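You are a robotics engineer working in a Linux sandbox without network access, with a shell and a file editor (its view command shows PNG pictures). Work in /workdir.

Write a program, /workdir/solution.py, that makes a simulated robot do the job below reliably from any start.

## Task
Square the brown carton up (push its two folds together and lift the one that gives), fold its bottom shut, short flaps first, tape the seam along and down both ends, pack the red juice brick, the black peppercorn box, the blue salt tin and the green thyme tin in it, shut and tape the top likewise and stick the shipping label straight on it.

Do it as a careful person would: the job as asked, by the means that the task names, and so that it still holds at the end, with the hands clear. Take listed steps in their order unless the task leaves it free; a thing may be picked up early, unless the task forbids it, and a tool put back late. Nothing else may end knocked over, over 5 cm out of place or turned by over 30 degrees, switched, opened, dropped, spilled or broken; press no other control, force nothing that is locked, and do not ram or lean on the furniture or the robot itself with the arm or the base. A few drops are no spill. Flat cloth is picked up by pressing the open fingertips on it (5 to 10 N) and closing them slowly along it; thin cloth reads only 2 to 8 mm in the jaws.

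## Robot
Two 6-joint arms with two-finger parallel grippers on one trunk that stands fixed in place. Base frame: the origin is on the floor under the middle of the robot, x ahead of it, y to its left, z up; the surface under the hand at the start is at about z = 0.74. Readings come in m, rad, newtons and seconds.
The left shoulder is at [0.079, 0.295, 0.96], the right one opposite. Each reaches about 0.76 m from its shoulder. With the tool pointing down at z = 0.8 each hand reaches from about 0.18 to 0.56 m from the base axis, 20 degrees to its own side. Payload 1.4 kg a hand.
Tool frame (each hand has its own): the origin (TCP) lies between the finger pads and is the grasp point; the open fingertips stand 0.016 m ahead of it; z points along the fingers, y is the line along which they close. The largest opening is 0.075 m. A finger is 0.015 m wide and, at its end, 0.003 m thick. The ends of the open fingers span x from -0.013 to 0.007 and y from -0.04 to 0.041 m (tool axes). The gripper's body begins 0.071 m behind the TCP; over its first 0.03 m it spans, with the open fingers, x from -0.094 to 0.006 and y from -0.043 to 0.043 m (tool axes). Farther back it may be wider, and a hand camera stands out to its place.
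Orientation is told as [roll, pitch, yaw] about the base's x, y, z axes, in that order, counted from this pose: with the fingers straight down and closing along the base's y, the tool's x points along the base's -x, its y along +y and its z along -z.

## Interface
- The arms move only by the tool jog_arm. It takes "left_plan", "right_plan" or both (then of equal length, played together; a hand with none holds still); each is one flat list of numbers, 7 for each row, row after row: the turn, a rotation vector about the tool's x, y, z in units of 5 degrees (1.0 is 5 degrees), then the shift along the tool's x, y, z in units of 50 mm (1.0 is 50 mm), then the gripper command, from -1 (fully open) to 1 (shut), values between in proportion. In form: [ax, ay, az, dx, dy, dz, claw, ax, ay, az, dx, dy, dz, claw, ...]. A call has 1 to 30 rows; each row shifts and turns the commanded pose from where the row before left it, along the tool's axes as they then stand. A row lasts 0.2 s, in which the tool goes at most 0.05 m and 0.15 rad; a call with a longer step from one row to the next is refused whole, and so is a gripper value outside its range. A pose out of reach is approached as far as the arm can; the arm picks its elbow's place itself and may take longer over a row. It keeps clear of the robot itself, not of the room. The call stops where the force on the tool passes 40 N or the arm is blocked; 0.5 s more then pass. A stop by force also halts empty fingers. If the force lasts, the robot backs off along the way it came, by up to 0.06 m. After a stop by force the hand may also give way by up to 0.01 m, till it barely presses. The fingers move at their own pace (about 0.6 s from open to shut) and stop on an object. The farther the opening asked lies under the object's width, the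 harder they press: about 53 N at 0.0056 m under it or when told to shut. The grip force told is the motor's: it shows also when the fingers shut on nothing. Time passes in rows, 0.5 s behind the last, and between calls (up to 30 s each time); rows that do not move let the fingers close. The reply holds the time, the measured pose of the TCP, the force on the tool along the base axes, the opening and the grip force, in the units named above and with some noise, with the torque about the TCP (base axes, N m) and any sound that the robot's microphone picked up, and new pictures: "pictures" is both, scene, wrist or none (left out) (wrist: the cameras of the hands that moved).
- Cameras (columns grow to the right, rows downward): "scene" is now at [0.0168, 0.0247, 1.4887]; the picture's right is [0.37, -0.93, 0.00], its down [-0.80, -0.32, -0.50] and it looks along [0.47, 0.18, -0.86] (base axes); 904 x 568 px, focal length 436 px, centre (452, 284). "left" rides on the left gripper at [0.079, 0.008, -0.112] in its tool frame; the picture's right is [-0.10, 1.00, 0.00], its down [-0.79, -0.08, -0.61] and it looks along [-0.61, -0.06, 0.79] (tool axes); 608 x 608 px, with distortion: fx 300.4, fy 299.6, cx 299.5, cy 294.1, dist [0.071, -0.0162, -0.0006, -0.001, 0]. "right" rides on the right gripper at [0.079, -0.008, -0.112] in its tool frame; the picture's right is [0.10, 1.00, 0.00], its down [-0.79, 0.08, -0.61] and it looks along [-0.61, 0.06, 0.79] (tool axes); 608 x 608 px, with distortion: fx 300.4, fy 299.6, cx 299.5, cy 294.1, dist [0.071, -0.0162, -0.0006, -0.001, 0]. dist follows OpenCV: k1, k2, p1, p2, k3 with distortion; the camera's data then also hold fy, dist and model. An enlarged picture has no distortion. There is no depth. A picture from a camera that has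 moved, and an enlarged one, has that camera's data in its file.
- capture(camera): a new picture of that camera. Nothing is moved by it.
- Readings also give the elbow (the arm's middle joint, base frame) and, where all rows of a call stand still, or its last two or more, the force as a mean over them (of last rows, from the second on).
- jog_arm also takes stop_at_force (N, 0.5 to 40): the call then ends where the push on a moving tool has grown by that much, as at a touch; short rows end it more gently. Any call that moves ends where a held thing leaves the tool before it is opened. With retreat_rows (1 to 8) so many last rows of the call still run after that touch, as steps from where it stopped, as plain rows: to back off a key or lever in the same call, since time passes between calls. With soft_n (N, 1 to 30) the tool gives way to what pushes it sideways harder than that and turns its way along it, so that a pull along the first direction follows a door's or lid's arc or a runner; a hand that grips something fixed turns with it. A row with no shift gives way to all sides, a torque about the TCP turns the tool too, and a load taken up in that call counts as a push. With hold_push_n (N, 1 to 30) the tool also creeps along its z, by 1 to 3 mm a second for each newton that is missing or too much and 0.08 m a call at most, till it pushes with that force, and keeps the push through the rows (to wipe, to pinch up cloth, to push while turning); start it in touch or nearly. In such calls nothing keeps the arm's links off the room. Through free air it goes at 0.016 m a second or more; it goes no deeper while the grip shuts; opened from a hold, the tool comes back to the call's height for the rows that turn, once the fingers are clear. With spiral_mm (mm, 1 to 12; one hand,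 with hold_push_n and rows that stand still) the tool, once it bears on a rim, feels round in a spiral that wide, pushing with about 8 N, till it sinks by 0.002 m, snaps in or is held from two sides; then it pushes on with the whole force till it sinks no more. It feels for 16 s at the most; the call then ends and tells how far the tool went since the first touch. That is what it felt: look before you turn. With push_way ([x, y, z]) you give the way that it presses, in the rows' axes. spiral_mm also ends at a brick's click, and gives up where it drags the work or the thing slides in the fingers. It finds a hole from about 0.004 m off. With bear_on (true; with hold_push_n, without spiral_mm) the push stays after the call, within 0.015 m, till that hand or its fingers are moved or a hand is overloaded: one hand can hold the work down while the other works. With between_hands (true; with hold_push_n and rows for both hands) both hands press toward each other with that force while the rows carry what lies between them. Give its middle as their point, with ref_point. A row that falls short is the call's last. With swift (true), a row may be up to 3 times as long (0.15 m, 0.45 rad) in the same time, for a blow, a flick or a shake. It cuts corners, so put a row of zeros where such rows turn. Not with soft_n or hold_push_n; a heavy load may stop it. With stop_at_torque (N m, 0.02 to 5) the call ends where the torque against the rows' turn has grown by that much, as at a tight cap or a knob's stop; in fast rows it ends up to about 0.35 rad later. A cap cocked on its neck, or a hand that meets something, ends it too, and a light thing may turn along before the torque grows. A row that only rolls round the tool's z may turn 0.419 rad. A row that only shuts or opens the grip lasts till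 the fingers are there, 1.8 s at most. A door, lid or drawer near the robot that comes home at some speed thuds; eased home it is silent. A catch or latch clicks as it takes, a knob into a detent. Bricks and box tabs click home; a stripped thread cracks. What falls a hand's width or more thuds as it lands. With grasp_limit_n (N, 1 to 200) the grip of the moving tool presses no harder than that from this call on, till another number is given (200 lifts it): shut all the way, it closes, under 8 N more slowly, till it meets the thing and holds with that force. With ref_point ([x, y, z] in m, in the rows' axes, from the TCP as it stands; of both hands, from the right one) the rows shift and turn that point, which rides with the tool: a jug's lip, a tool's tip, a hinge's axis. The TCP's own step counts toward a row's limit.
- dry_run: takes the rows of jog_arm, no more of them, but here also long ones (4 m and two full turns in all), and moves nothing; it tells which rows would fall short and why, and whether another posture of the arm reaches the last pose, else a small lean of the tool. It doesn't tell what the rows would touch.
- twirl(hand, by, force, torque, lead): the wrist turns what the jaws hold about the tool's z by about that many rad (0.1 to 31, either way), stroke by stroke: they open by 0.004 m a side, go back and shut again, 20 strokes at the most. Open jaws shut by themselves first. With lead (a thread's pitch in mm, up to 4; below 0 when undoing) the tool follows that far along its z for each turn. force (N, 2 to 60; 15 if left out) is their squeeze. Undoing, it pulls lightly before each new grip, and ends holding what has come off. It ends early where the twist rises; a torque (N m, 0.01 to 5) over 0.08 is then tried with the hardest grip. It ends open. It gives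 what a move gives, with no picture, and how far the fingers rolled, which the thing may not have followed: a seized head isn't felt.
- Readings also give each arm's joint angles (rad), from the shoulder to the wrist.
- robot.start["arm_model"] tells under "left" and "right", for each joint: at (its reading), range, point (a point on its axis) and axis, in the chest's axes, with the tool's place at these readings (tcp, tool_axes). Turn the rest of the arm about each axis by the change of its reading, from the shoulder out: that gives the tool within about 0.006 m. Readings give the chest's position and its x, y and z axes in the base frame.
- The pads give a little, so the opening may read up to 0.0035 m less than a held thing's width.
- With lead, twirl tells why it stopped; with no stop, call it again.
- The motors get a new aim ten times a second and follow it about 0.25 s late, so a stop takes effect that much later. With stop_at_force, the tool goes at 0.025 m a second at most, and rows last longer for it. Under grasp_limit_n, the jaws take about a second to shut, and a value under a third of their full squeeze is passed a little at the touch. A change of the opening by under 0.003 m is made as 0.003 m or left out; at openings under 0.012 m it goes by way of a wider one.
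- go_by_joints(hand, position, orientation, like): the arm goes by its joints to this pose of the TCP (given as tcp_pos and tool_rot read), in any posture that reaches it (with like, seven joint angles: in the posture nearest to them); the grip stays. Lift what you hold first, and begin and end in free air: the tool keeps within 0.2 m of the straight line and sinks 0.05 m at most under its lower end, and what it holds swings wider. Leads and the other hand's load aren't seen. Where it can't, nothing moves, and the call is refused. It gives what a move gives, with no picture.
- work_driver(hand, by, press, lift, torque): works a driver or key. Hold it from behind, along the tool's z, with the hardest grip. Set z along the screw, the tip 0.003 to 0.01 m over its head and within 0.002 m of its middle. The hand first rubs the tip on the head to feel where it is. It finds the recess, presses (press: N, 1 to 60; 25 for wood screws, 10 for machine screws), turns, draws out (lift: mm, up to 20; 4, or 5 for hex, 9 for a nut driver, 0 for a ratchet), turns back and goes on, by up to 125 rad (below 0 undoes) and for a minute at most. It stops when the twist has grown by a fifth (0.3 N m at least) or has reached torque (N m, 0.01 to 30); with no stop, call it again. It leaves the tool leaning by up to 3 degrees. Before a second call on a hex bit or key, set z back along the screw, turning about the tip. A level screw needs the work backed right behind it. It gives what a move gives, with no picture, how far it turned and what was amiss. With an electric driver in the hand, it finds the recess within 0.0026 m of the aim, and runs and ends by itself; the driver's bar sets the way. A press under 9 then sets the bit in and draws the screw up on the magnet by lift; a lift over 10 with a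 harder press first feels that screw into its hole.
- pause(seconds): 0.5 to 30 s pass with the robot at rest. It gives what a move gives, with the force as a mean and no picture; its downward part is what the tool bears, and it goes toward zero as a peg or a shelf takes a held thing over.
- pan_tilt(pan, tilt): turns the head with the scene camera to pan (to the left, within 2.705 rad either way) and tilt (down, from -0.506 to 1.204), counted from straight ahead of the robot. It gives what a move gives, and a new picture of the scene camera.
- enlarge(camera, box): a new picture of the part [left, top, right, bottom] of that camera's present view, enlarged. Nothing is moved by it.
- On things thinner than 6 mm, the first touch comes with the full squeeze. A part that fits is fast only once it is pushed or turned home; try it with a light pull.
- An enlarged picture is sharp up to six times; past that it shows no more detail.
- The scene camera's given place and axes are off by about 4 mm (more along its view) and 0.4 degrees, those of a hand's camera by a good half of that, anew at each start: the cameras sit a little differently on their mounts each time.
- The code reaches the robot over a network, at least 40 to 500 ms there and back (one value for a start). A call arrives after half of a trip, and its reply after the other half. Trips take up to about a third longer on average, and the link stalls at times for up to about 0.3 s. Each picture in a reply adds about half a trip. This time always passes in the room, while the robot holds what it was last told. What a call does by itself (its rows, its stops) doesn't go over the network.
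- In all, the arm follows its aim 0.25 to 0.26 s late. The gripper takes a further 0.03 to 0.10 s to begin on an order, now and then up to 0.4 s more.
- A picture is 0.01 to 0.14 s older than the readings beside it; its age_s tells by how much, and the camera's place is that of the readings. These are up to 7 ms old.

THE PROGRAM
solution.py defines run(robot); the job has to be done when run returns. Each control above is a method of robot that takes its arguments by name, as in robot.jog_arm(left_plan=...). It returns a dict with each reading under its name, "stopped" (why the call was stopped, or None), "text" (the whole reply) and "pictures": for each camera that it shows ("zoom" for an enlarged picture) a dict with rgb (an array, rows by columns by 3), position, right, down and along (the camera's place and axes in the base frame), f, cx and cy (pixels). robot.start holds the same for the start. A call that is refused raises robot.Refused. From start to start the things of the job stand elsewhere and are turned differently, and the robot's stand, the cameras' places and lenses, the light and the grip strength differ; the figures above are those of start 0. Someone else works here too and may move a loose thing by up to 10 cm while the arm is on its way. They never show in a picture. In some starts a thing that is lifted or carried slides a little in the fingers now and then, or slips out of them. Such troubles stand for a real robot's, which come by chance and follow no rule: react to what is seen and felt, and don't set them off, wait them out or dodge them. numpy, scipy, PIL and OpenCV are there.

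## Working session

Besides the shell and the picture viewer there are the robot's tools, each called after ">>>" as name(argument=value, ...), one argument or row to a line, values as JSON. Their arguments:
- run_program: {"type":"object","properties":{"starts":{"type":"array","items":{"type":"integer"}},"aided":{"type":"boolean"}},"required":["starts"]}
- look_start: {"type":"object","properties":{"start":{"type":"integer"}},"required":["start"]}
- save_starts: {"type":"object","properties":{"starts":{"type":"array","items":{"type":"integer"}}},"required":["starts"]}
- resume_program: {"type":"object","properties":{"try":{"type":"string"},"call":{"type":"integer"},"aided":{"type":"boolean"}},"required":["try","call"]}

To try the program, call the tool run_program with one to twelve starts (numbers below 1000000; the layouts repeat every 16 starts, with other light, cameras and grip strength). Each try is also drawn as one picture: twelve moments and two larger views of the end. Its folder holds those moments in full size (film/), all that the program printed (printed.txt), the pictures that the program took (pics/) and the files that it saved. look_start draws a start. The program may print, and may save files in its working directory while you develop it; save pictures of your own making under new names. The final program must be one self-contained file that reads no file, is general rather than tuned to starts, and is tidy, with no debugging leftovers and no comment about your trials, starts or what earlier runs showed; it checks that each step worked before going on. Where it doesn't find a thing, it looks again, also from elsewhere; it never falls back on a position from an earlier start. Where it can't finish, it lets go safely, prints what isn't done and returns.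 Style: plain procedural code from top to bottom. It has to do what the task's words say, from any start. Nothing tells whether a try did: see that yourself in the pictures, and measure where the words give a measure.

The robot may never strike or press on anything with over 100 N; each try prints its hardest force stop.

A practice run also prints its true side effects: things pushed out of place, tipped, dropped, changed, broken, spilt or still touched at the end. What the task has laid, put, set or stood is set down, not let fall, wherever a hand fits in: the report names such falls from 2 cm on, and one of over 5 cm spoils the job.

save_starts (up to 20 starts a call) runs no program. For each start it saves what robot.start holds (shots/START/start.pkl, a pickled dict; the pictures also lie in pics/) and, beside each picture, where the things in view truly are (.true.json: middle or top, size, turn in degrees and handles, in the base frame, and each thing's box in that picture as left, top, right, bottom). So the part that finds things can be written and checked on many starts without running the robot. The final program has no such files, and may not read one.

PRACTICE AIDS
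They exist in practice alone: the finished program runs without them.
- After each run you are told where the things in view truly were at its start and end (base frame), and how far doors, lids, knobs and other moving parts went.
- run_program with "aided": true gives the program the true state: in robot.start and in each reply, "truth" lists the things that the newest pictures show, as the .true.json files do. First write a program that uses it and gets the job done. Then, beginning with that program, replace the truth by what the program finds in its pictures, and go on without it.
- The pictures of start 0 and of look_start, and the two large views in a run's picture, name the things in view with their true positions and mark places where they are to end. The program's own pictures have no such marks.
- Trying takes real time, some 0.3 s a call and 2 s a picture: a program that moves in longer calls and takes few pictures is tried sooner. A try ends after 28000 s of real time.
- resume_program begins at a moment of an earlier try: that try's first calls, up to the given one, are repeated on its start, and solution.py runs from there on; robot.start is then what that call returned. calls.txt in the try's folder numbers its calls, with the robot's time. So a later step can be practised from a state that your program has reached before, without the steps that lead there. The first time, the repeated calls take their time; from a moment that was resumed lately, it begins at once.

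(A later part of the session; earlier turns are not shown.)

```bash
cd /workdir && cat job1.py
```

```text
# ---- the carton
def carton_boxes(): return panels(S['K'], S['skew'], S['flaps'])
def set_carton(K, skew, flaps):
    S.update(K=K, skew=skew, flaps=np.array(flaps, float)); S['things']['carton'] = carton_boxes()
def stages(states):
    """The carton's boards, each with a frame for every one of these states."""
    return [(np.array([b[0] for b in same]), same[0][1]) for same in zip(*[panels(*state) for state in states])]
def resting(K, skew, flaps):
    """The carton's frame, moved up or down till its lowest corner is on the table."""
    return shifted(K, (TABLE - min(at(T, CORNERS * half)[:, 2].min() for T, half in panels(K, skew, flaps))) * Z)
def sheet():
    """The frame of the lying carton's front wall: x toward the top flaps, y toward the left fold."""
    K = S['K']; p = at(K, V(np.cos(S['skew']), -np.sin(S['skew']), 0) * WIDTH / 2)
    return frame(rz(heading(K[:3, 2])), V(p[0], p[1], TABLE))
def scene(point, half=None):
    """A picture from the head, turned to the point; with half, enlarged to that many metres round it."""
    pic = look('scene')
    if half is None: return pic
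    u = pixel(pic, point); r = half * pic['M'][0, 0] / norm(point - pic['T'][:3, 3]); h, w = pic['hidden'].shape; r = V(r * w / h, r)
    u = np.clip(u, r, V(w, h) - r)
    return view('scene', call('enlarge', camera='scene', box=[int(a) for a in np.r_[u - r, u + r]])['pictures']['zoom'])
def measure(skew=3 * D, flaps=8 * D, place=0.02, turn=10 * D):
    """Look at the carton where it rests, and fit its place, skew and flaps, each within about that much of what is expected."""
    K, was = S['K'], S['flaps']; pics = [scene(K[:3, 3], 0.2)]
    lying = abs(K[2, 1]) > 0.7
    def state(x):
        a, f = S['skew'] + x[3], was + x[4:].reshape(2, 4); T = frame(rz(x[2]) @ K[:3, :3], K[:3, 3] + V(x[0], x[1], 0))
        if lying: T[2, 3] = TABLE + BOARD + np.sin(a) * WIDTH / 2
        return T, a, f
    spread = np.r_[place, place, turn, skew, np.broadcast_to(flaps, (2, 4)).ravel()]
    fits = [fit_outline(pics, lambda x: panels(*state(x)), V(0, 0, 0, s * skew, *[0] * 8), spread, (48, 32, 16, 8, 5)) for s in (0, -1, 1)]
    x, share = max(fits, key=lambda f: f[1])[:2]
    set_carton(*state(x))
    report('measured %.2f' % share, pics[0])  # dev
    return share
def notch(angle, dip, toward, camera, x=0.0, width=0.032):
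    """The pose in which the open fingertips straddle the lying carton's right fold when its walls stand at this angle."""
    dip = np.clip(angle + 22 * D, dip * D, 68 * D); T = tool(90 - dip / D, toward, camera, 0 * Z); a = max(angle, dip)
    fold = V(x, -LENGTH / 2 - WIDTH * np.cos(angle) - BOARD * np.sin(angle), BOARD + WIDTH * np.sin(angle) - BOARD * np.cos(angle))
    deep = min(width * np.cos(dip) / np.sin(a), (fold[2] + 0.002) / np.sin(dip))
    return shifted(T, fold + deep * V(0, np.cos(a), -np.sin(a)) + np.sign(T[2, 1]) * T[:3, 1] * width / 2)
def lying(C, skew): return flat_frame(*C[:2, 3], heading(C[:3, 0]), skew)
def bend_walls(angle):
    """Push the two folds together, and press the walls on over to this angle, from which they spring back."""
    C = sheet(); A = C[:3, :3]; skew = S['skew']; turn = 100 * D; angles = np.linspace(min(skew, 90 * D), turn, int(max(turn - skew, 0) / (13 * D)) + 2); rest = angle - 44 * D
    lean = lambda a: max(3, a / D - 50); y = LENGTH / 2 + 0.004
    stops = ways(lambda t, x: [tool(lean(skew), t, -90, x, y + 0.011 + z * np.tan(lean(skew) * D), z) for z in (0.06, 0)] + [tool(lean(a), t, -90, x, y, 0.001) for a in angles] + [tool(lean(turn), t, -90, x, y + 0.1, 0.12)],
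                 (-90, -75, -105, -60), (0, -0.015, -0.03))
    folds = ways(lambda *way: [shifted(notch(skew, *way), V(0, -0.045, 0.04))] + [notch(a, *way) for a in [skew, *angles, *np.linspace(turn + 6 * D, angle, 4), angle - 15 * D, angle - 30 * D, rest]],
                 (42, 48, 54, 60), (90, 80, 100, 70, 110), (90, -90))
    def plan(shift):
        G = shifted(C, A @ shift); frames = np.array([C, C] + [G] * (len(angles) + 1))
        yield G, min([clearance(panels(lying(G, a), a)) for a in (skew, 60 * D, turn, angle)] + [inside(at(G, CORNERS * V(0.06, 0.105, 0)))]) / 0.015
        yield pick('left', frames, stops, 0.015, width=0, touch=['table', 'carton'], skip=['arm'], carton=stages([(lying(T, a), a) for T, a in zip(frames, [skew, skew, *angles, turn])]))
        yield pick('right', np.array([*frames] + [G] * 6), folds, 0.015, width=0.032, touch=['table'], skip=['carton', 'arm'])
    shifts = [V(x, y, 0) for x in (0, -0.03, -0.06, 0.03) for y in np.arange(-0.13, 0.02, 0.026)]
    shift, rating = search(lambda s: (r for _, r in plan(s)), shifts, norm(np.array(shifts)))
    G, (above, down, *stop, away), (near, first, *arc) = [p for p, _ in plan(shift)]; P('shift', shift)
    def squeeze(L, R, force, weight, speed=0.08):
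        across = L[:3, 3] - R[:3, 3]; F = force * unit(across)
        play({'left': bear('left', L, -F * V(1, 1, 0) - weight * Z), 'right': bear('right', R, F)}, speed)
        loc(G, round(force, 1))  # dev
        return dot(tip('left') - tip('right') - across, unit(across))
    travel('left', above, 0); go('left', shifted(down, 0.009 * Z)); push('left', down, -4 * Z)
    travel('right', near, 0.032); go('right', shifted(first, -0.03 * A[:, 1]), first, speed=0.06)
    squeeze(shifted(stop[0], -A @ shift), first, 4, 3, 0.03); loose, more = squeeze(stop[0], arc[0], 5, 3, 0.05), 0
    for L, R, a in zip(stop[1:], arc[1:], angles[1:]):
        while squeeze(L, R, min(13, 30 * norm(L[:3, 3] - R[:3, 3]) / np.sin(a)) + more, 3) - loose > 0.003 + 0.012 * np.sin(a):
            more += 2.5
            if more > 8: raise Failed('the walls do not give')
        more = max(0, more - 2.5)
    arc = arc[len(stop):]
    play({'left': bear('left', stop[-1], -2 * A[:, 1]), 'right': bear('right', arc[0], A @ V(0, 2.5, -12))}, 0.08)
    loc(G, 'down')  # dev
    go('left', shifted(stop[-1], A @ V(0, 0.02, 0.02)), away)
    loc(G, 'left off')  # dev
    for T, f in zip(arc[1:], (11, 10, 10, 4, 2, 0)):
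        push('right', T, A @ V(0, 0.2, -1) * f)
        loc(G, np.round(at(inv(G), T[:3, 3]), 3))  # dev
    go('right', shifted(arc[-1], A @ V(0, -0.06, 0.05)))
    set_carton(lying(G, rest), rest, S['flaps'])
def pinch(half, side, slant, along, flip):
    """A pose in a flap's frame with the jaws on its corner, slanted from along the hinge toward the hinge."""
    z = V(-side * np.cos(slant * D), -np.sin(slant * D), 0)
    return frame(axes(z, np.cross(z, Z) * flip), V(side * (half - 0.018 - along), FLAP / 2 - 0.018, 0) + 0.012 * z)
def upper_end(K): return int(K[2, 2] > 0)
def carton_path(K, goal):
    """The carton's frames on its way between two places, just clear of the table, and a rating of the room that it has."""
    shape = S['skew'], S['flaps']
    path = [K] + [shifted(resting(between(K, goal, t), *shape), 0.02 * Z) for t in np.linspace(0, 1, 7)] + [goal]
    return path, min([clearance(panels(T, *shape)) for T in path[2::2]] + [inside(at(goal, CORNERS * V(0.065, 0.04, 0.03)))]) / 0.02
def carry_ways(goal, end):
    """The best pinch of each hand on each flap of one end, for the carton's way to this frame."""
    K = S['K']; skew, flaps = S['skew'], S['flaps']; boards = panels(np.eye(4), skew, flaps); path, room = carton_path(K, goal)
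    frames = np.array([K] + path + [goal]); moving = stages([(T, skew, flaps) for T in frames])
    for k in range(4 + 4 * end, 8 + 4 * end):
        F, half = boards[k]
        def way(*how):
            T = pinch(half[0], *how); back = shifted(T, -0.05 * T[:3, 2])
            return F @ np.array([back] + [T] * len(path) + [back])
        options = ways(way, (1, -1), (45, 60, 30, 75, 15, 90, 0, 105, -15), (0, 0.025, 0.05), (1, -1))
        for hand in HANDS:
            poses, rating = pick(hand, frames, options, 0.012, width=0.03, skip=['arm'], carton=moving[:k] + moving[k + 1:])
            yield min(room, rating) - 0.1 * (flaps[end, k % 4] > -20 * D), hand, k, poses
def move_carton(goals, prices, end):
    """Pinch a flap of one end, and carry the carton to one of these frames."""
    goal, rating = search(lambda G: [max(w[0] for w in carry_ways(G, end))], goals, prices)
    rating, hand, k, (near, grip, *way, down, off) = max(carry_ways(goal, end), key=lambda w: w[0])
    P('move', hand, k, np.round(goal[:3, 3], 3), heading(goal[:3, 0]) / D, rating)  # dev
    travel(hand, near, 0.04); go(hand, grip, speed=0.06); servo(hand, grip); jaws(hand, 0)
    loc(np.eye(4), 'pinched')  # dev
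    for T in way:
        go(hand, T)
        loc(np.eye(4), 'carry')  # dev
    go(hand, down, speed=0.05); servo(hand, down); jaws(hand, 0.03)
    loc(np.eye(4), 'down')  # dev
    go(hand, off, speed=0.06); set_carton(goal, S['skew'], S['flaps'])
    return hand
def standing(x, y, turn, end):
    """The frame of the carton standing with this end up."""
    return resting(frame(rz(turn) @ rx(np.pi * (1 - end)), V(x, y, 1)), S['skew'], S['flaps'])
def hinge(K, i, way=1):
    """The frame at the middle of an upper flap's hinge: z up, and x inward, or outward for the other way."""
    T, half = panels(K, S['skew'])[i]
    return frame(rz(heading(-way * T[:3, 2])), T[:3, 3] + half[1] * Z)
def on_flap(angle, pitch, roll, camera, side, r, width):
    """The pose, in a hinge's frame, in which the outer finger's pad bears on the flap at this angle; the fingers lean inward by pitch, along the hinge by roll."""
    R = ry(-pitch * D) @ rx(roll * D) @ aim_axes(0, 0, camera * D)
    return frame(R, r * V(np.sin(angle), 0, np.cos(angle)) + BOARD / 2 * V(-np.cos(angle), 0, np.sin(angle)) + side * Y + np.sign(R[0, 1]) * R[:, 1] * width / 2)
def turned(flaps, end, angles):
    flaps = flaps.copy()
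    for i, a in angles.items(): flaps[end, i] = a
    return flaps
def sweep(hand, K, i, states, width, r, pitches, rolls, sides, other=None, away=V(-0.04, 0, 0.07), sense=1):
    """The best way for this hand's outer pad to follow an upper flap through these states of the flaps, and its rating."""
    angles = [sense * f[upper_end(K), i] for f in states]
    def way(pitch, roll, side, camera):
        T = [on_flap(a, p, roll, camera, side, r, width) for a, p in zip(angles, np.linspace(*pitch, len(angles)))]
        return [shifted(T[0], V(-0.03, 0, 0.015))] + T + [shifted(T[-1], away)]
    moving = stages([(K, S['skew'], f) for f in [states[0], *states, states[-1]]])
    return pick(hand, hinge(K, i, sense), ways(way, pitches, rolls, sides, (90, -90)), 0.008, width=width, touch=['carton'], tips=12, skip=['arm'] * (other is None), carton=moving,
                other=None if other is None else ik(OTHER[hand], other)[0])
def sides(K, flaps): return sorted(flaps, key=lambda i: -hinge(K, i)[1, 3])
def states(flaps, end, which, *rows): return [turned(flaps, end, dict(zip(which, np.array(row) * D))) for row in rows]
def follow(K, jobs, steps, hold=None, sense=1):
    """Let each hand lead its flap through these states; a job is the flap, the way, the jaws' opening and the force."""
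    end = upper_end(K)
    for k, f in enumerate(steps):
        aims = {}
        for hand, (i, W, width, force) in jobs.items():
            H = hinge(K, i, sense); F = H[:3, :3] @ V(np.cos(f[end, i]), 0, -sense * np.sin(f[end, i])) * min(force, 1 + 2 * k)
            aims[hand] = bear(hand, W[k + 1], F, -np.sign(W[k + 1][:3, 1] @ H[:3, 0]) * Y * width / 2)
            if hold is not None: aims[OTHER[hand]] = bear(OTHER[hand], hold, -F * V(1, 1, 0) - 7 * Z)
        play(aims, 0.07)
        loc(K, 'fold')  # dev
        if max(norm(felt(hand)) for hand in jobs) > 16: raise Failed('a flap is stuck')
def ends(K): return sorted((1, 3), key=lambda i: hinge(K, i)[0, 3])
ROLLS = (0, 15, -15, 30, -30, 45, -45)
def crease_ways(K, flaps):
    end = upper_end(K); near, far = ends(K); side = (2 * end - 1) * 0.09 * (np.pi / 2 - S['skew'])
    steps = [turned(flaps, end, {i: flaps[end, i] + t * (85 * D - flaps[end, i]) for i in (near, far)}) for t in np.linspace(0, 1, 6)]
    R, rating = sweep('right', K, far, steps, 0.03, 0.058, [(p, q) for p in (15, 0, -15, -30) for q in (15, 0)], ROLLS, [side]); yield R, rating, steps
    L, rating = sweep('left', K, near, steps, 0.03, 0.058, [(p, p) for p in (40, 50, 30)], ROLLS, [side], R[-3:-1]); yield L, rating, steps
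def crease_short_flaps():
    """Push both short flaps in at once, which also holds the carton square."""
    K = S['K']; end = upper_end(K); near, far = ends(K); (R, _, steps), (L, _, _) = crease_ways(K, S['flaps'])
    travel('right', R[0], 0.03); travel('left', L[0], 0.03)
    follow(K, {'left': (near, L, 0.03, 5), 'right': (far, R, 0.03, 5)}, steps)
    play({'left': bear('left', L[[-3, -4, -1]]), 'right': bear('right', R[[-3, -4, -1]])}, 0.08)
    set_carton(K, 87 * D, turned(steps[-1], end, {near: 48 * D, far: 48 * D}))
def locking_ways(K, flaps):
    end = upper_end(K); near, far = ends(K); long = sides(K, (0, 2))[0]; a, b = flaps[end, [near, far]] / D
    steps = states(flaps, end, (near, far), (a, b), (65, b + 3), (80, b + 10), (92, 68), (92, 82), (92, 92))
    way = np.sign(hinge(K, far)[:3, 1] @ hinge(K, long)[:3, 0])
    R, rating = sweep('right', K, far, steps, 0.075, 0.067, [(p, 0) for p in (0, -15)], -way * V(20, 25, 15, 10), [way * 0.025], away=0.1 * Z); yield R, rating, steps
    L, rating = sweep('left', K, near, steps, 0.03, 0.05, [(p, p) for p in (45, 55, 35)], ROLLS, way * V(0.012, 0.022), R[-3:-1]); yield L, rating, steps
    steps = [turned(steps[-1], end, {long: a}) for a in np.linspace(flaps[end, long], 75 * D, 7)]
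    L, rating = sweep('left', K, long, steps, 0.035, 0.055, [(p, p) for p in (45, 55, 35, 20)], ROLLS, (0, 0.015, -0.015), R[-2]); yield L, rating, steps
def lock_short_flaps():
    """Hold both short flaps down with the right hand's open fingers, and fold a long flap over them."""
    K = S['K']; end = upper_end(K); near, far = ends(K); long = sides(K, (0, 2))[0]
    (R, _, short), (L, _, _), (M, _, first) = locking_ways(K, S['flaps'])
    travel('right', R[0], 0.075); travel('left', L[0], 0.03); servo('right', shifted(R[1], hinge(K, far)[:3, :3] @ V(-0.008, 0, 0.008)))
    follow(K, {'left': (near, L, 0.03, 5), 'right': (far, R, 0.075, 3)}, short)
    push('right', R[-2], -7 * Z); go('left', L[-1]); set_carton(K, S['skew'], first[0])
    loc(K, 'held')  # dev
    call('capture', camera='right')  # dev
    travel('left', M[0], 0.035); follow(K, {'left': (long, M, 0.035, 5)}, first, R[-2])
    go('right', R[-1]); park('right'); H = hinge(K, long)[:3, :3]
    push('left', shifted(M[-2], H @ V(0.002, 0, -0.016)), -8 * Z)
    loc(K, 'over')  # dev
    go('left', M[-2], M[-3], M[-1])
    set_carton(K, S['skew'], turned(short[-1], end, {long: 40 * D, near: 86 * D, far: 86 * D}))
def shutting_ways(K, flaps):
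    end = upper_end(K); left, right = sides(K, (0, 2))
    steps = [turned(flaps, end, {left: a}) for a in np.linspace(flaps[end, left], 90 * D, 4)]
    L, rating = sweep('left', K, left, steps, 0.02, 0.05, [(p, 10) for p in (25, 10)], (0, 12, -12, 24, -24), (0, -0.02, 0.02, -0.04, 0.04)); yield L, rating, steps
    steps = [turned(steps[-1], end, {right: a}) for a in np.linspace(flaps[end, right], 90 * D, 7)]
    R, rating = sweep('right', K, right, steps, 0.03, 0.052, [(p, p) for p in (45, 55, 35)], ROLLS, (0, 0.015, -0.015, 0.03, -0.03), L[-2]); yield R, rating, steps
def shut_long_flaps():
    """Hold the carton by the long flap that is down, and fold the other."""
    K = S['K']; end = upper_end(K); left, right = sides(K, (0, 2)); (L, _, first), (R, _, second) = shutting_ways(K, S['flaps'])
    travel('left', L[0], 0.02); follow(K, {'left': (left, L, 0.02, 7)}, first); set_carton(K, S['skew'], second[0])
    travel('right', R[0], 0.03); follow(K, {'right': (right, R, 0.03, 6)}, second, L[-2])
    go('right', R[-3], R[-4], R[-1]); go('left', L[-3], L[-4], L[-1])
    set_carton(K, S['skew'], turned(second[-1], end, {left: 45 * D, right: 45 * D}))
def clasp(side, way, along):
    """A pose in the carton's frame with the open fingertips on a long wall; the fingers slant a little toward a heading in that wall."""
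    z = V(np.cos(way * D), 0, np.sin(way * D)) * np.sin(14 * D) - side * np.cos(14 * D) * Y
    return frame(axes(z, side * Y), V(along, side * (WIDTH / 2 + BOARD + 0.001), 0.01))
def tipping_ways(x, y, turn):
    """The carton's way to this place, and on over its far end; and each hand's best clasp for that."""
    K = S['K']; ahead = np.sign(K[0, 0]); square = frame(rz(turn - heading(ahead * K[:3, 0])) @ K[:3, :3], V(x, y, K[2, 3]))
    path, room = carton_path(square, resting(square @ frame(ry(-ahead * 90 * D), 0 * Z), S['skew'], S['flaps'])); yield path[-1], room
    for hand, side in zip(HANDS, np.sign(K[1, 1]) * V(1, -1)):
        def way(heading):
            T = clasp(side, heading, -0.03 * ahead); back = shifted(T, side * 0.03 * Y); W = [G @ T for G in path]
            return [frame(W[0][:3, :3], at(K, p[:3, 3])) for p in (back, T)] + W + [path[-1] @ back]
        yield pick(hand, np.eye(4), ways(way, range(0, 360, 10)), 0.012, width=0.04, skip=['arm', 'carton'])
def tip_over():
    """Take the carton between both hands by its long walls, and lay it on its far end."""
    places = list(itertools.product(np.arange(0.37, 0.52, 0.03), (0, 0.02, -0.02), V(0, 3, -3, 6, -6) * D))
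    spot, rating = search(lambda p: (r for _, r in tipping_ways(*p)), places, [norm(V(x - 0.43, y)) + abs(t) / 2 for x, y, t in places])
    goal, L, R = [p for p, _ in tipping_ways(*spot)]; P('tip', spot, rating)
    def hold(k, force, speed=0.08):
        F = force * unit((L[k] - R[k])[:3, 3]); play({'left': bear('left', L[k], -F), 'right': bear('right', R[k], F)}, speed)
        loc(np.eye(4), k)  # dev
    travel('left', L[0], 0.04); travel('right', R[0], 0.04)
    for hand, W in zip(HANDS, (L, R)): servo(hand, between(W[0], W[1], 0.5))
    hold(1, 5, 0.03); hold(2, 6, 0.04); hold(2, 9)
    if abs(norm(tip('left') - tip('right')) - WIDTH - 2 * BOARD) > 0.015: raise Failed('the carton is not between the hands')
    for k in range(3, len(L) - 1): hold(k, 9)
    hold(-2, 0, 0.03); play({'left': bear('left', L[-1]), 'right': bear('right', R[-1])}, 0.06)
    set_carton(goal, S['skew'], S['flaps'])
```

```bash
cd /workdir && cat gun0.py tape1.py pack1.py label1.py; echo ------; cat x16.py x17.py old/x12.py; sed -n 125,147p see1.py
```

```text
# ---- the tape gun
def gun_boxes(G): return [box(shifted(G, G[:3, :3] @ middle), *size) for middle, size in (((0.0345, 0.0075, 0), (0.11, 0.11, 0.058)), ((0.12, -0.03, 0), (0.07, 0.065, 0.058)), ((-0.09, -0.017, 0), (0.13, 0.024, 0.034)))]
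def set_gun(G): S['gun'] = G; S['things']['gun'] = gun_boxes(G)
def gun_at(x, y, turn): return frame(rz(turn), V(x, y, TABLE + 0.029))
def gun_grip(taping):
    """The hand's pose in the gun's frame; for taping, the camera is on the roller's side."""
    z = V(np.sin(15 * D * taping), 0, -np.cos(15 * D * taping))
    return frame(axes(z, X if taping else -X), V(-0.05, -0.017, 0) + z * 0.018)
def take_gun(taping):
    S['grip'] = grip = gun_grip(taping); T = S['gun'] @ grip
    travel('right', shifted(T, 0.07 * Z), 0.06); go('right', T); servo('right', T); jaws('right', 0)
    if not 0.015 < opening('right') < 0.028: raise Failed('the gun is not in the hand')
    del S['things']['gun']; carry('right', inv(grip), GUN_BALLS); S['load']['right'] = 3.8 * Z, at(inv(grip), 0.02, -0.005, 0)
    go('right', shifted(T, 0.08 * Z))
    gun('lifted')  # dev
def put_gun(G):
    T = G @ S['grip']; travel('right', shifted(T, 0.08 * Z), speed=0.15); go('right', shifted(T, 0.01 * Z)); servo('right', shifted(T, 0.004 * Z))
    S['load']['right'] = None; go('right', T, speed=0.05); jaws('right', 0.06); carry('right', None, None); set_gun(G); go('right', shifted(T, 0.08 * Z))
    gun('put')  # dev
def gun(tag):  # dev
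    g=truth().get('red tape gun');G=pose('right')@inv(S['grip']);E=inv(G)
    P('   gun',tag,g and g['centre'],'off',(np.round(at(E,g['centre'])*1e3),g['yaw'],g['tilt']) if g else None,'| model',round(heading(G[:3,0])/D),round(np.arccos(G[2,2])/D),'beta',round(np.arcsin(G[2,1])/D),'roller',np.round(at(G,ROLLER),3),'F',np.round(felt('right',at(inv(S['grip']),ROLLER)),1),'o',opening('right'))
# ---- taping
END = LENGTH / 2 + BOARD
def seam(K):
    """The frame on the middle of the upper seam: x along it toward the robot, z up."""
    return frame(rz(heading(-np.sign(K[0, 0]) * K[:3, 0])), K[:3, 3] + (HEIGHT / 2 + BOARD) * Z)
def gun_pose(p, tilt):
    """The hand's pose in the seam's frame, with the gun's roller at this place and its handle tilted forward."""
    R = ry(tilt * D) @ np.column_stack([-Z, -X, Y])
    return frame(R, p - R @ ROLLER) @ S['grip']
def roller(H): return at(inv(H) @ pose('right') @ inv(S['grip']), ROLLER)
def press_roller(H, p, tilt, force, hold):
    """Bring the roller to this place with this force, while the left hand holds the carton against it; gives the force still wanting."""
    F = H[:3, :3] @ force; point = at(inv(S['grip']), ROLLER); aims = {'right': bear('right', H @ gun_pose(p, tilt), F, point)}
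    if hold is not None: aims['left'] = bear('left', hold, -0.8 * F * V(1, 1, 0) - 16 * Z)
    r = play(aims, 0.05)
    P('  roller', np.round(roller(H), 3), np.round(p, 3), round(tilt), np.round(force, 1), np.round(H[:3, :3].T @ felt('right', point), 1), 'L', np.round(at(inv(H), tip('left')), 3), re.findall('heard.*', r['text'])); show()  # dev
def wanting(H, error):
    """The force that moves the roller by this much."""
    J = H[:3, :3].T @ jacobian('right', joints('right'), at(inv(S['grip']), ROLLER))[:3]
    return np.linalg.solve(J / STIFF @ J.T, error)
def roll(H, into, step, goal, tilt, hold):
    """Roll along a face of the carton in steps, keeping to the seam's line, till the roller has come as far as goal."""
    start = roller(H); way = unit(step); force = 6 * into + V(0.7, 0, 2) * way; free = 1 - np.abs(into)
    for _ in range(30):
        left = goal - dot(roller(H), way)
        if left < 0.003: return
        p = roller(H) * V(1, 0, 1) + way * min(left, norm(step)); press_roller(H, p, tilt(p), force, hold)
        if dot(roller(H) - start, into) > 0.02: raise Failed('the roller has run off the carton')
        force = 6 * into + free * np.clip(force + V(0.6, 0.4, 0.6) * wanting(H, free * (p - roller(H))), V(-3, -2, -5), V(3, 2, 5))
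    raise Failed('the roller is stuck')
def hover(H, p, tilt, hold, near):
    """Bring the roller to this place through the air."""
    force = 0 * Z
    for _ in range(5):
        press_roller(H, p, tilt, force, hold)
        if (np.abs(p - roller(H)) < near).all(): return force
        force = force + 0.8 * wanting(H, p - roller(H))
    return force
def top_hold(hand, H, other, places):
    """The best way for this hand to press its open fingertips on the shut end, clear of the other arm in these poses."""
    options = ways(lambda x, y, lean, toward, camera: [tool(lean, toward, camera, x, y, z) for z in (0.04, 0)], places, (0, 0.02, -0.02), (15, 20, 8), range(90, 271, 30), (180, 0))
    return pick(hand, H, options, 0.02, width=0.05, touch=['carton'], other=ik(OTHER[hand], np.array(other))[0])
def both_flaps(angle, x, lean, width):
    """The pose, in the seam's frame, in which the open fingertips bear on both long flaps at this angle."""
    return tool(lean, 180, 180, x, 0, (WIDTH - width) / 2 / np.tan(angle))
def hold_long_flaps(H):
    """Catch both long flaps with the left hand's open fingers, and press them shut."""
    K = S['K']; end = upper_end(K); first = np.clip(S['flaps'][end, [0, 2]].min(), 35 * D, 70 * D); T = H @ both_flaps(first, 0.07, 22, 0.075)
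    travel('left', shifted(T, 0.035 * Z), 0.075); servo('left', shifted(T, 0.022 * Z))
    for a, width, force in ((first, 0.075, 2), ((first + 70 * D) / 2, 0.064, 6), (72 * D, 0.05, 10), (90 * D, 0.044, 16)):
        T = H @ both_flaps(a, 0.07, 22, width); push('left', T, -force * Z, widths={'left': width})
        loc(H, round(a / D))  # dev
    if at(inv(H), tip('left'))[2] > 0.008: raise Failed('the long flaps do not shut')
    set_carton(K, S['skew'], turned(S['flaps'], end, {i: 90 * D for i in range(4)}))
    return T
def lift_off(hand, T, away=0.06 * Z): push(hand, T, 0 * Z, 0.1); go(hand, shifted(T, away))
def tape():
    """Roll the gun up the far wall, along the seam and down the near wall, and cut the tape."""
    H = seam(S['K']); A = H[:3, :3]; hold = hold_long_flaps(H); p = V(-END - 0.012, 0, -0.047); upright = lambda p: 3; S['heard'] = ''
    travel('right', H @ gun_pose(p - 0.035 * X, 3), speed=0.15); servo('right', H @ gun_pose(p - 0.012 * X, 3))
    press_roller(H, p, 3, 6 * X, hold); roll(H, X, 0.008 * Z, -0.014, upright, hold); far = roller(H)[0]; near = far + 2 * END + 0.022
    press_roller(H, roller(H), 3, 0.5 * X + 1.5 * Z, hold); hover(H, V(far, 0, 0.022), 3, hold, V(0.02, 0.02, 0.005))
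    force = hover(H, V(far + 0.022, 0, 0.02), 3, hold, V(0.005, 0.006, 0.01)); press_roller(H, V(far + 0.022, 0, 0.011), 3, force * X - 6 * Z, hold)
    if roller(H)[2] < -0.003: raise Failed('the roller has missed the top')
    roll(H, -Z, 0.014 * X, far + 0.06, upright, hold); press_roller(H, roller(H), 3, -8 * Z, None); lift_off('left', hold, A @ V(0.02, 0, 0.06)); park('left')
    roll(H, -Z, 0.014 * X, near - 0.028, lambda p: np.interp(p[0], (-0.04, END - 0.02), (3, 52)), None); top = roller(H)[2]
    (above, hold), _ = top_hold('left', H, [H @ gun_pose(V(near, 0, z), t) for z, t in ((0.012, 52), (-0.055, 52), (-0.055, 30))], (-0.04, -0.02, -0.06))
    travel('left', above, 0.05); go('left', hold); push('left', hold, -16 * Z)
    hover(H, V(near, 0, top), 52, hold, V(0.004, 0.01, 0.01)); hover(H, V(near, 0, top - 0.026), 52, hold, V(0.008, 0.005, 0.005))
    press_roller(H, V(near - 0.004, 0, top - 0.026), 52, -6 * X, hold); roll(H, -X, -0.009 * Z, 0.063 - top, lambda p: 52, hold); p = roller(H)
    P(S['heard'])  # dev
    whole = 'snap' not in S['heard'] and S['heard'].count('rip') >= 8; S['heard'] = ''
    for tilt in (44, 36, 29, 22):
        press_roller(H, p, tilt, -4 * X, hold)
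        if 'snap' in S['heard']: break
    press_roller(H, p + 0.03 * X, tilt, 0 * X, hold); go('right', H @ gun_pose(p + V(0.03, 0, 0.1), tilt)); lift_off('left', hold)
    return whole
def peek(hand, point, way, d=0.22):  # dev
    Q = S['rng'].uniform(LOW + V(0.9, 0.9, 0.6, 0.1, 0.1, 0.1), HIGH - V(0.9, 0.3, 0.3, 0.1, 0.1, 0.1), (300000, 6))
    T = fk(hand, Q) @ S['mount'][hand]; v = point - T[:, :3, 3]; r = norm(v); v = unit(v)
    ok = (abs(r - d) < 0.06) & (dot(v, T[:, :3, 2]) > np.cos(25 * D)) & (dot(v, T[:, :3, 1]) < 0.1); Q, v = Q[ok], v[ok]
    ok = gap(hand, Q) > 0.04; Q, v = Q[ok], v[ok]
    travel(hand, Q[dot(v, unit(way)).argmax()]); zoom(hand, point, 150)
# ---- packing
FLOOR = TABLE + 2 * BOARD + 0.001
SLOTS = {'red juice brick': (-0.05, 0.034), 'black peppercorn box': (-0.05, -0.034), 'blue salt tin': (0.035, 0.034), 'green thyme tin': (0.035, -0.034)}
def bending_ways(K, flaps, i, angle):
    boards = panels(K, S['skew'], flaps); F, half = boards.pop(8 + (i + 2) % 4); sense = np.sign(angle)
    steps = [turned(flaps, 1, {i: a}) for a in np.linspace(flaps[1, i], angle * D, 9)]
    def way(*how):
        T = pinch(half[0], *how)
        return [shifted(T, -0.05 * T[:3, 2]), T]
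    R, rating = pick('right', F, ways(way, (1, -1), (120, 105, 135), half[0] - V(0.012, 0.027), (1, -1)), 0.012, width=0.03, skip=['arm'], carton=boards); yield R, rating, steps
    pitches = [(p, q) for p in (55, 45) for q in (40, 50)] if sense > 0 else [(p, q) for p in (0, -10, -20, -30) for q in (-20, -30)]
    L, rating = sweep('left', K, i, steps, 0.02, 0.058, pitches, ROLLS, (0, -0.02, 0.02), R, V(-0.04, 0, 0.13) if i % 2 else V(0, 0, 0.09), sense); yield L, rating, steps
def bend_flap(i, angle):
    """Hold the carton by the opposite top flap, and bend this one to this angle, from which it springs back."""
    K = S['K']; ((above, hold), _, steps), (L, _, _) = bending_ways(K, S['flaps'], i, angle)
    travel('right', above, 0.03); go('right', hold, speed=0.06); servo('right', hold); jaws('right', 0)
    travel('left', L[0], 0.02); follow(K, {'left': (i, L, 0.02, 5 if i % 2 else 7)}, steps, hold, np.sign(angle))
    go('left', L[-3], L[-4], L[-5], L[-1]); push('right', hold, 0 * Z); jaws('right', 0.03); go('right', above)
    set_carton(K, S['skew'], turned(steps[-1], 1, {i: min(angle, 0) / 2 * D}))
def item_grip(half, lean, turn):
    """The hand's pose in an item's frame: the jaws close along its y, on its upper part."""
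    return frame(rz(turn * D), 0 * Z) @ tool(lean, 0, 180, (half[0] - half[1]) * 0.5, 0, half[2] - 0.02)
def item_balls(half): return np.column_stack([np.vstack([CORNERS, CORNERS[::2] * V(1, 0, 1), CORNERS[::2] * V(0, 1, 1)]) * (half - 0.006), np.full(16, 0.006)])
def packing_ways(name, lean):
    """The best way to take this item with the fingers leaning so far, and to set it into the carton."""
    G, half = S['things'][name][0]; width = min(2 * half[1] + 0.022, 0.075); K = S['K']; grip = item_grip(half, lean, 0)
    turns = range(0, 360, 20) if abs(half[0] - half[1]) < 0.001 else (0, 180)
    yield pick('left', G, ways(lambda t: [shifted(item_grip(half, lean, t), z * Z) for z in (0.07, 0)], turns), 0.008, width=width, skip=[name])
    def way(tilt, pitch, turn, du):
        T = frame(rx(tilt * D) @ ry(pitch * D) @ rz(turn * D), V(*SLOTS[name], FLOOR - TABLE + half[2] + 0.015) + du * X) @ grip; entry = tool(15, 0, 180, -0.06, 0, 0.215)
        over = shifted(T, V(0, -T[1, 2] * 0.03, 0.04))
        return [entry, tool(15, 0, 180, -0.02, 0, 0.16), between(tool(15, 0, 180, -0.02, 0, 0.16), over, 0.6), over, T]
    carry('left', inv(grip), item_balls(half))
    best = pick('left', place(*K[:2, 3], heading(np.sign(K[0, 0]) * K[:3, 0])), ways(way, np.sign(SLOTS[name][1]) * V(12, 17, 22), (0, 6, -6, 12), (0, 10, -10), (0, 0.006, -0.006)), 0.01, width=2 * half[1] + 0.008, skip=[name])
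    carry('left', None, None); yield best
def pack(name):
    """Take an item gently with the left hand, and set it down in its corner of the carton."""
    lean, rating = search(lambda a: (r for _, r in packing_ways(name, a)), (0, 8, 15, 22), (0, 0.01, 0.02, 0.03))
    (above, grip), way = [p for p, _ in packing_ways(name, lean)]; G, half = S['things'][name][0]; held = inv(item_grip(half, lean, 0))
    travel('left', above, min(2 * half[1] + 0.022, 0.075)); servo('left', shifted(grip, 0.03 * Z)); go('left', grip, speed=0.06); servo('left', grip)
    jaws('left', 0, grasp_limit_n=10)
    if abs(opening('left') - 2 * half[1]) > 0.008: raise Failed('the %s is not in the hand' % name)
    del S['things'][name]; carry('left', held, item_balls(half)); S['load']['left'] = Z, 0 * Z
    go('left', above); travel('left', way[0], speed=0.15); go('left', way[1]); servo('left', way[1], 1); go('left', *way[2:4], speed=0.08); servo('left', way[3])
    go('left', shifted(way[4], -0.008 * Z), speed=0.05); S['load']['left'] = None
    loc(np.eye(4), name)  # dev
    jaws('left', 2 * half[1] + 0.01, grasp_limit_n=200); carry('left', None, None); T = way[4] @ held
    S['things'][name] = [box(frame(rz(heading(T[:3, 0])), V(*T[:2, 3], FLOOR + half[2])), *2 * half)]
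    go('left', *way[::-1])
    P('   item', TR[name], np.round(S['things'][name][0][0][:3, 3], 3))  # dev
# ---- the label
LABEL = V(0.114, 0.076)
def label_grip(lean, camera, x=0.0, z=0.0):
    """A pose in the label's frame with the jaws on its near end."""
    return tool(lean, 0, camera, 0.016 - LABEL[0] / 2 + x, 0, z)
def label_spot(K):
    """The frame that the label is to have on the front top flap."""
    return frame(rz(heading(np.sign(K[0, 0]) * K[:3, 0])), at(K, 0, -0.032, HEIGHT / 2 + BOARD))
def label_ways(K):
    free = LABEL[0] - 0.016
    for camera in (90, -90):
        take = pick('left', S['label'], ways(lambda lean: [label_grip(lean, camera, *p) for p in ((-0.045, 0), (0, 0), (-0.005, 0.03), (-0.03, 0.09))], (70, 65, 60)), 0.01, width=0.03, touch=['feeder'])
        lay = pick('left', label_spot(K), ways(lambda lean: [label_grip(lean, camera, free - np.sqrt(free ** 2 - min(z, 0.05) ** 2), z) for z in (0.075, 0.05, 0.035, 0.02, 0.006)] + [label_grip(lean, camera, -0.04, 0.015)], (62, 56, 50)), 0.006, width=0, touch=['carton'])
        yield min(take[1], lay[1]), take[0], lay[0]
def stick_label():
    K = S['K']; T = label_spot(K); rating, (near, grip, *lift), (above, *lay, off) = max(label_ways(K), key=lambda w: w[0])
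    travel('left', near, 0.03); servo('left', near); go('left', grip, speed=0.05); servo('left', grip); jaws('left', 0); lab('shut')
    go('left', *lift, speed=0.06); lab('lifted'); carry('left', np.eye(4), np.array([(x, 0, z, 0.03) for x in (-0.015, 0.015) for z in (0.04, 0.07)]))
    travel('left', above, speed=0.15); carry('left', None, None); servo('left', above); lab('above'); scene(T[:3, 3], 0.15); look('left')
    for G in lay: go('left', G, speed=0.04); lab('lay')
    servo('left', lay[-1]); lab('laid'); scene(T[:3, 3], 0.15); look('left'); S['lay'] = lay[-1], off; mark('laid')
def press_label():
    K = S['K']; T = label_spot(K); lay, off = S['lay']
    options = ways(lambda lean, toward, camera: [tool(lean, toward, camera, 0.035, 0, z) for z in (0.04, 0)], (15, 8), range(0, 360, 30), range(0, 360, 30))
    (above, hold), rating = pick('right', T, options, 0.015, width=0.03, touch=['carton'])
    travel('right', above, 0.03); servo('right', shifted(hold, 0.012 * Z)); push('right', hold, -6 * Z); lab('held')
    play({'left': bear('left', shifted(lay, 0.004 * Z))}, widths={'left': 0.014}); lab('open'); look('left'); go('left', off, speed=0.04); lab('off'); look('left')
    park('left'); lift_off('right', hold); park('right'); lab('free'); scene(T[:3, 3], 0.15); mark('loose')
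def lab(tag):  # dev
    T = label_spot(S['K']); t = truth().get('shipping label')
    P('   label', tag, t and (np.round(at(inv(T), t['centre']), 3), round(t['yaw'] + 90 - heading(T[:3, 0]) / D), t['tilt'], t['foot_top_z']), 'tip', np.round(at(inv(T), tip('left')), 3), np.round(felt('left'), 1), opening('left'))
------
def run(robot):
    st=prepare(robot);T=lambda *a:V([0.1]*4,a)*D
    if st=='packed':
        for n in SLOTS: del S['things'][n]
        set_carton(S['K'],S['skew'],turned(S['flaps'],1,{0:0,2:0}))
        bend_flap(sides(S["K"],(0,2))[0],-85);park('left');park('right');measure(1*D,T(8,5,8,2));mark('wide');st='wide'
    if st=='wide':
        bend_flap(ends(S["K"])[0],55);park('left');park('right');measure(1*D,T(5,2,5,2));mark('unspread');st='unspread'
    if st=='unspread':
        crease_short_flaps();park('left');park('right');measure(1*D,T(3,12,3,12));mark('creased2');st='creased2'
    if st=='creased2':
        lock_short_flaps();park('left');f=np.full(4,1.);f[sides(S['K'],(0,2))[0]]=10;measure(1*D,T(*f));mark('locked2');st='locked2'
    if st=='locked2':
        shut_long_flaps();park('left');park('right');measure(1*D,T(8,1,8,1));mark('shut2');st='shut2'
    if st=='shut2':
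        take_gun(1);P('whole',tape());park('left');put_gun(gun_at(0.535,-0.269,72*D));park('right');measure(1*D,1*D);mark('taped2')
def run(robot):
    st=prepare(robot)
    if st=='taped2':
        t=TR['shipping label'];S['label']=frame(rz((t['yaw']+90)*D),t['centre']);S['things']['feeder']=S['things'].pop('label feeder');del S['things']['label']
        stick_label();st='laid'
    if st=='laid':
        press_label()
def run(robot):
    st=prepare(robot)
    if st=='taped':
        tip_over();park('left');park('right');measure(1*D,8*D);mark('tipped');st='tipped'
    if st=='tipped':
        c=list(itertools.product((0.43,0.46),(0,0.02,-0.02),(163,155,-17,-25)))
        park(move_carton([standing(x,y,t*D,1) for x,y,t in c],[abs(x-0.43)+abs(y)+0.003*((163-t)%180) for x,y,t in c],1));measure(1*D,8*D);mark('upright')
    while stops:
        travel(hand, stops.pop(np.argmin([norm(q - S['aim'][hand]) for q in stops])), 0.075, room=0.05); pics.append(look(hand))
    camera = lambda x, pic: links(hand, pic['q'], x)[0] @ mount @ nudge(x[18:])
    S['fix'][hand], share = fit_outline(pics, lambda x: boxes, np.zeros(24), ARM_SPREAD, (40, 24, 12, 6, 4), camera)[:2]
    P('calibrated', hand, share, np.round(S['fix'][hand][:6] / D, 1), np.round(S['fix'][hand][12:18], 3))
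def park(hand): travel(hand, PARK + V(0.3 if hand == 'left' else -0.3, 0, 0, 0, 0, 0))
GUN_BALLS = np.array([(0.0345 + 0.027 * np.cos(a), 0.0075 + 0.027 * np.sin(a), 0, 0.035) for a in np.arange(6) * 60 * D] + [(0.1415, -0.0505, z, 0.013) for z in (-0.018, 0, 0.018)]
                     + [(0.128, -0.028, z, 0.007) for z in (-0.02, 0, 0.02)] + [(0.1, -0.025, -0.022, 0.012)] + [(x, -0.017, 0, 0.018) for x in (-0.14, -0.11, -0.08, -0.05)])
ROLLER = V(0.1415, -0.0505, 0)
def carry(hand, T, b): S['held'][hand] = None if b is None else np.column_stack([at(T, b[:, :3]), b[:, 3]])
def prepare(robot):
    begin(robot); truth(); st = restore()
    S['top'] = box(place(0.68, 0.06, 0), 0.7, 0.95, 0)
    if st: return st
    S['head'] = np.zeros(6); S['mount'] = {h: inv(reading(h)) @ camera_frame(robot.start['pictures'][h]) for h in HANDS}
    for h in HANDS: park(h)
    call('pan_tilt', pan=0, tilt=1.0); true_things()
    c = TR['brown carton']; K = flat_frame(*c['centre'][:2], (c['yaw'] + 90) * D); F = true_frame('shipping label'); f = at(F, 0, 0.026, -0.038)
    S['things']['label feeder'] = [box(frame(F[:3, :3], f), 0.12, 0.118, 0.075)]
    S['things']['walls'] = [box(frame(np.eye(3), (0.5, f[1] + 0.235 + 0.15, 1)), 3, 0.3, 2), box(frame(np.eye(3), (f[0] + 0.126 + 0.15, f[1] - 0.3, 0.87)), 0.3, 0.36, 0.28)]
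    for h in HANDS: calibrate(h, panels(K, 2 * D), K[:3, 3]); park(h)
    true_things(); mark('calibrated')
    return 'calibrated'
```

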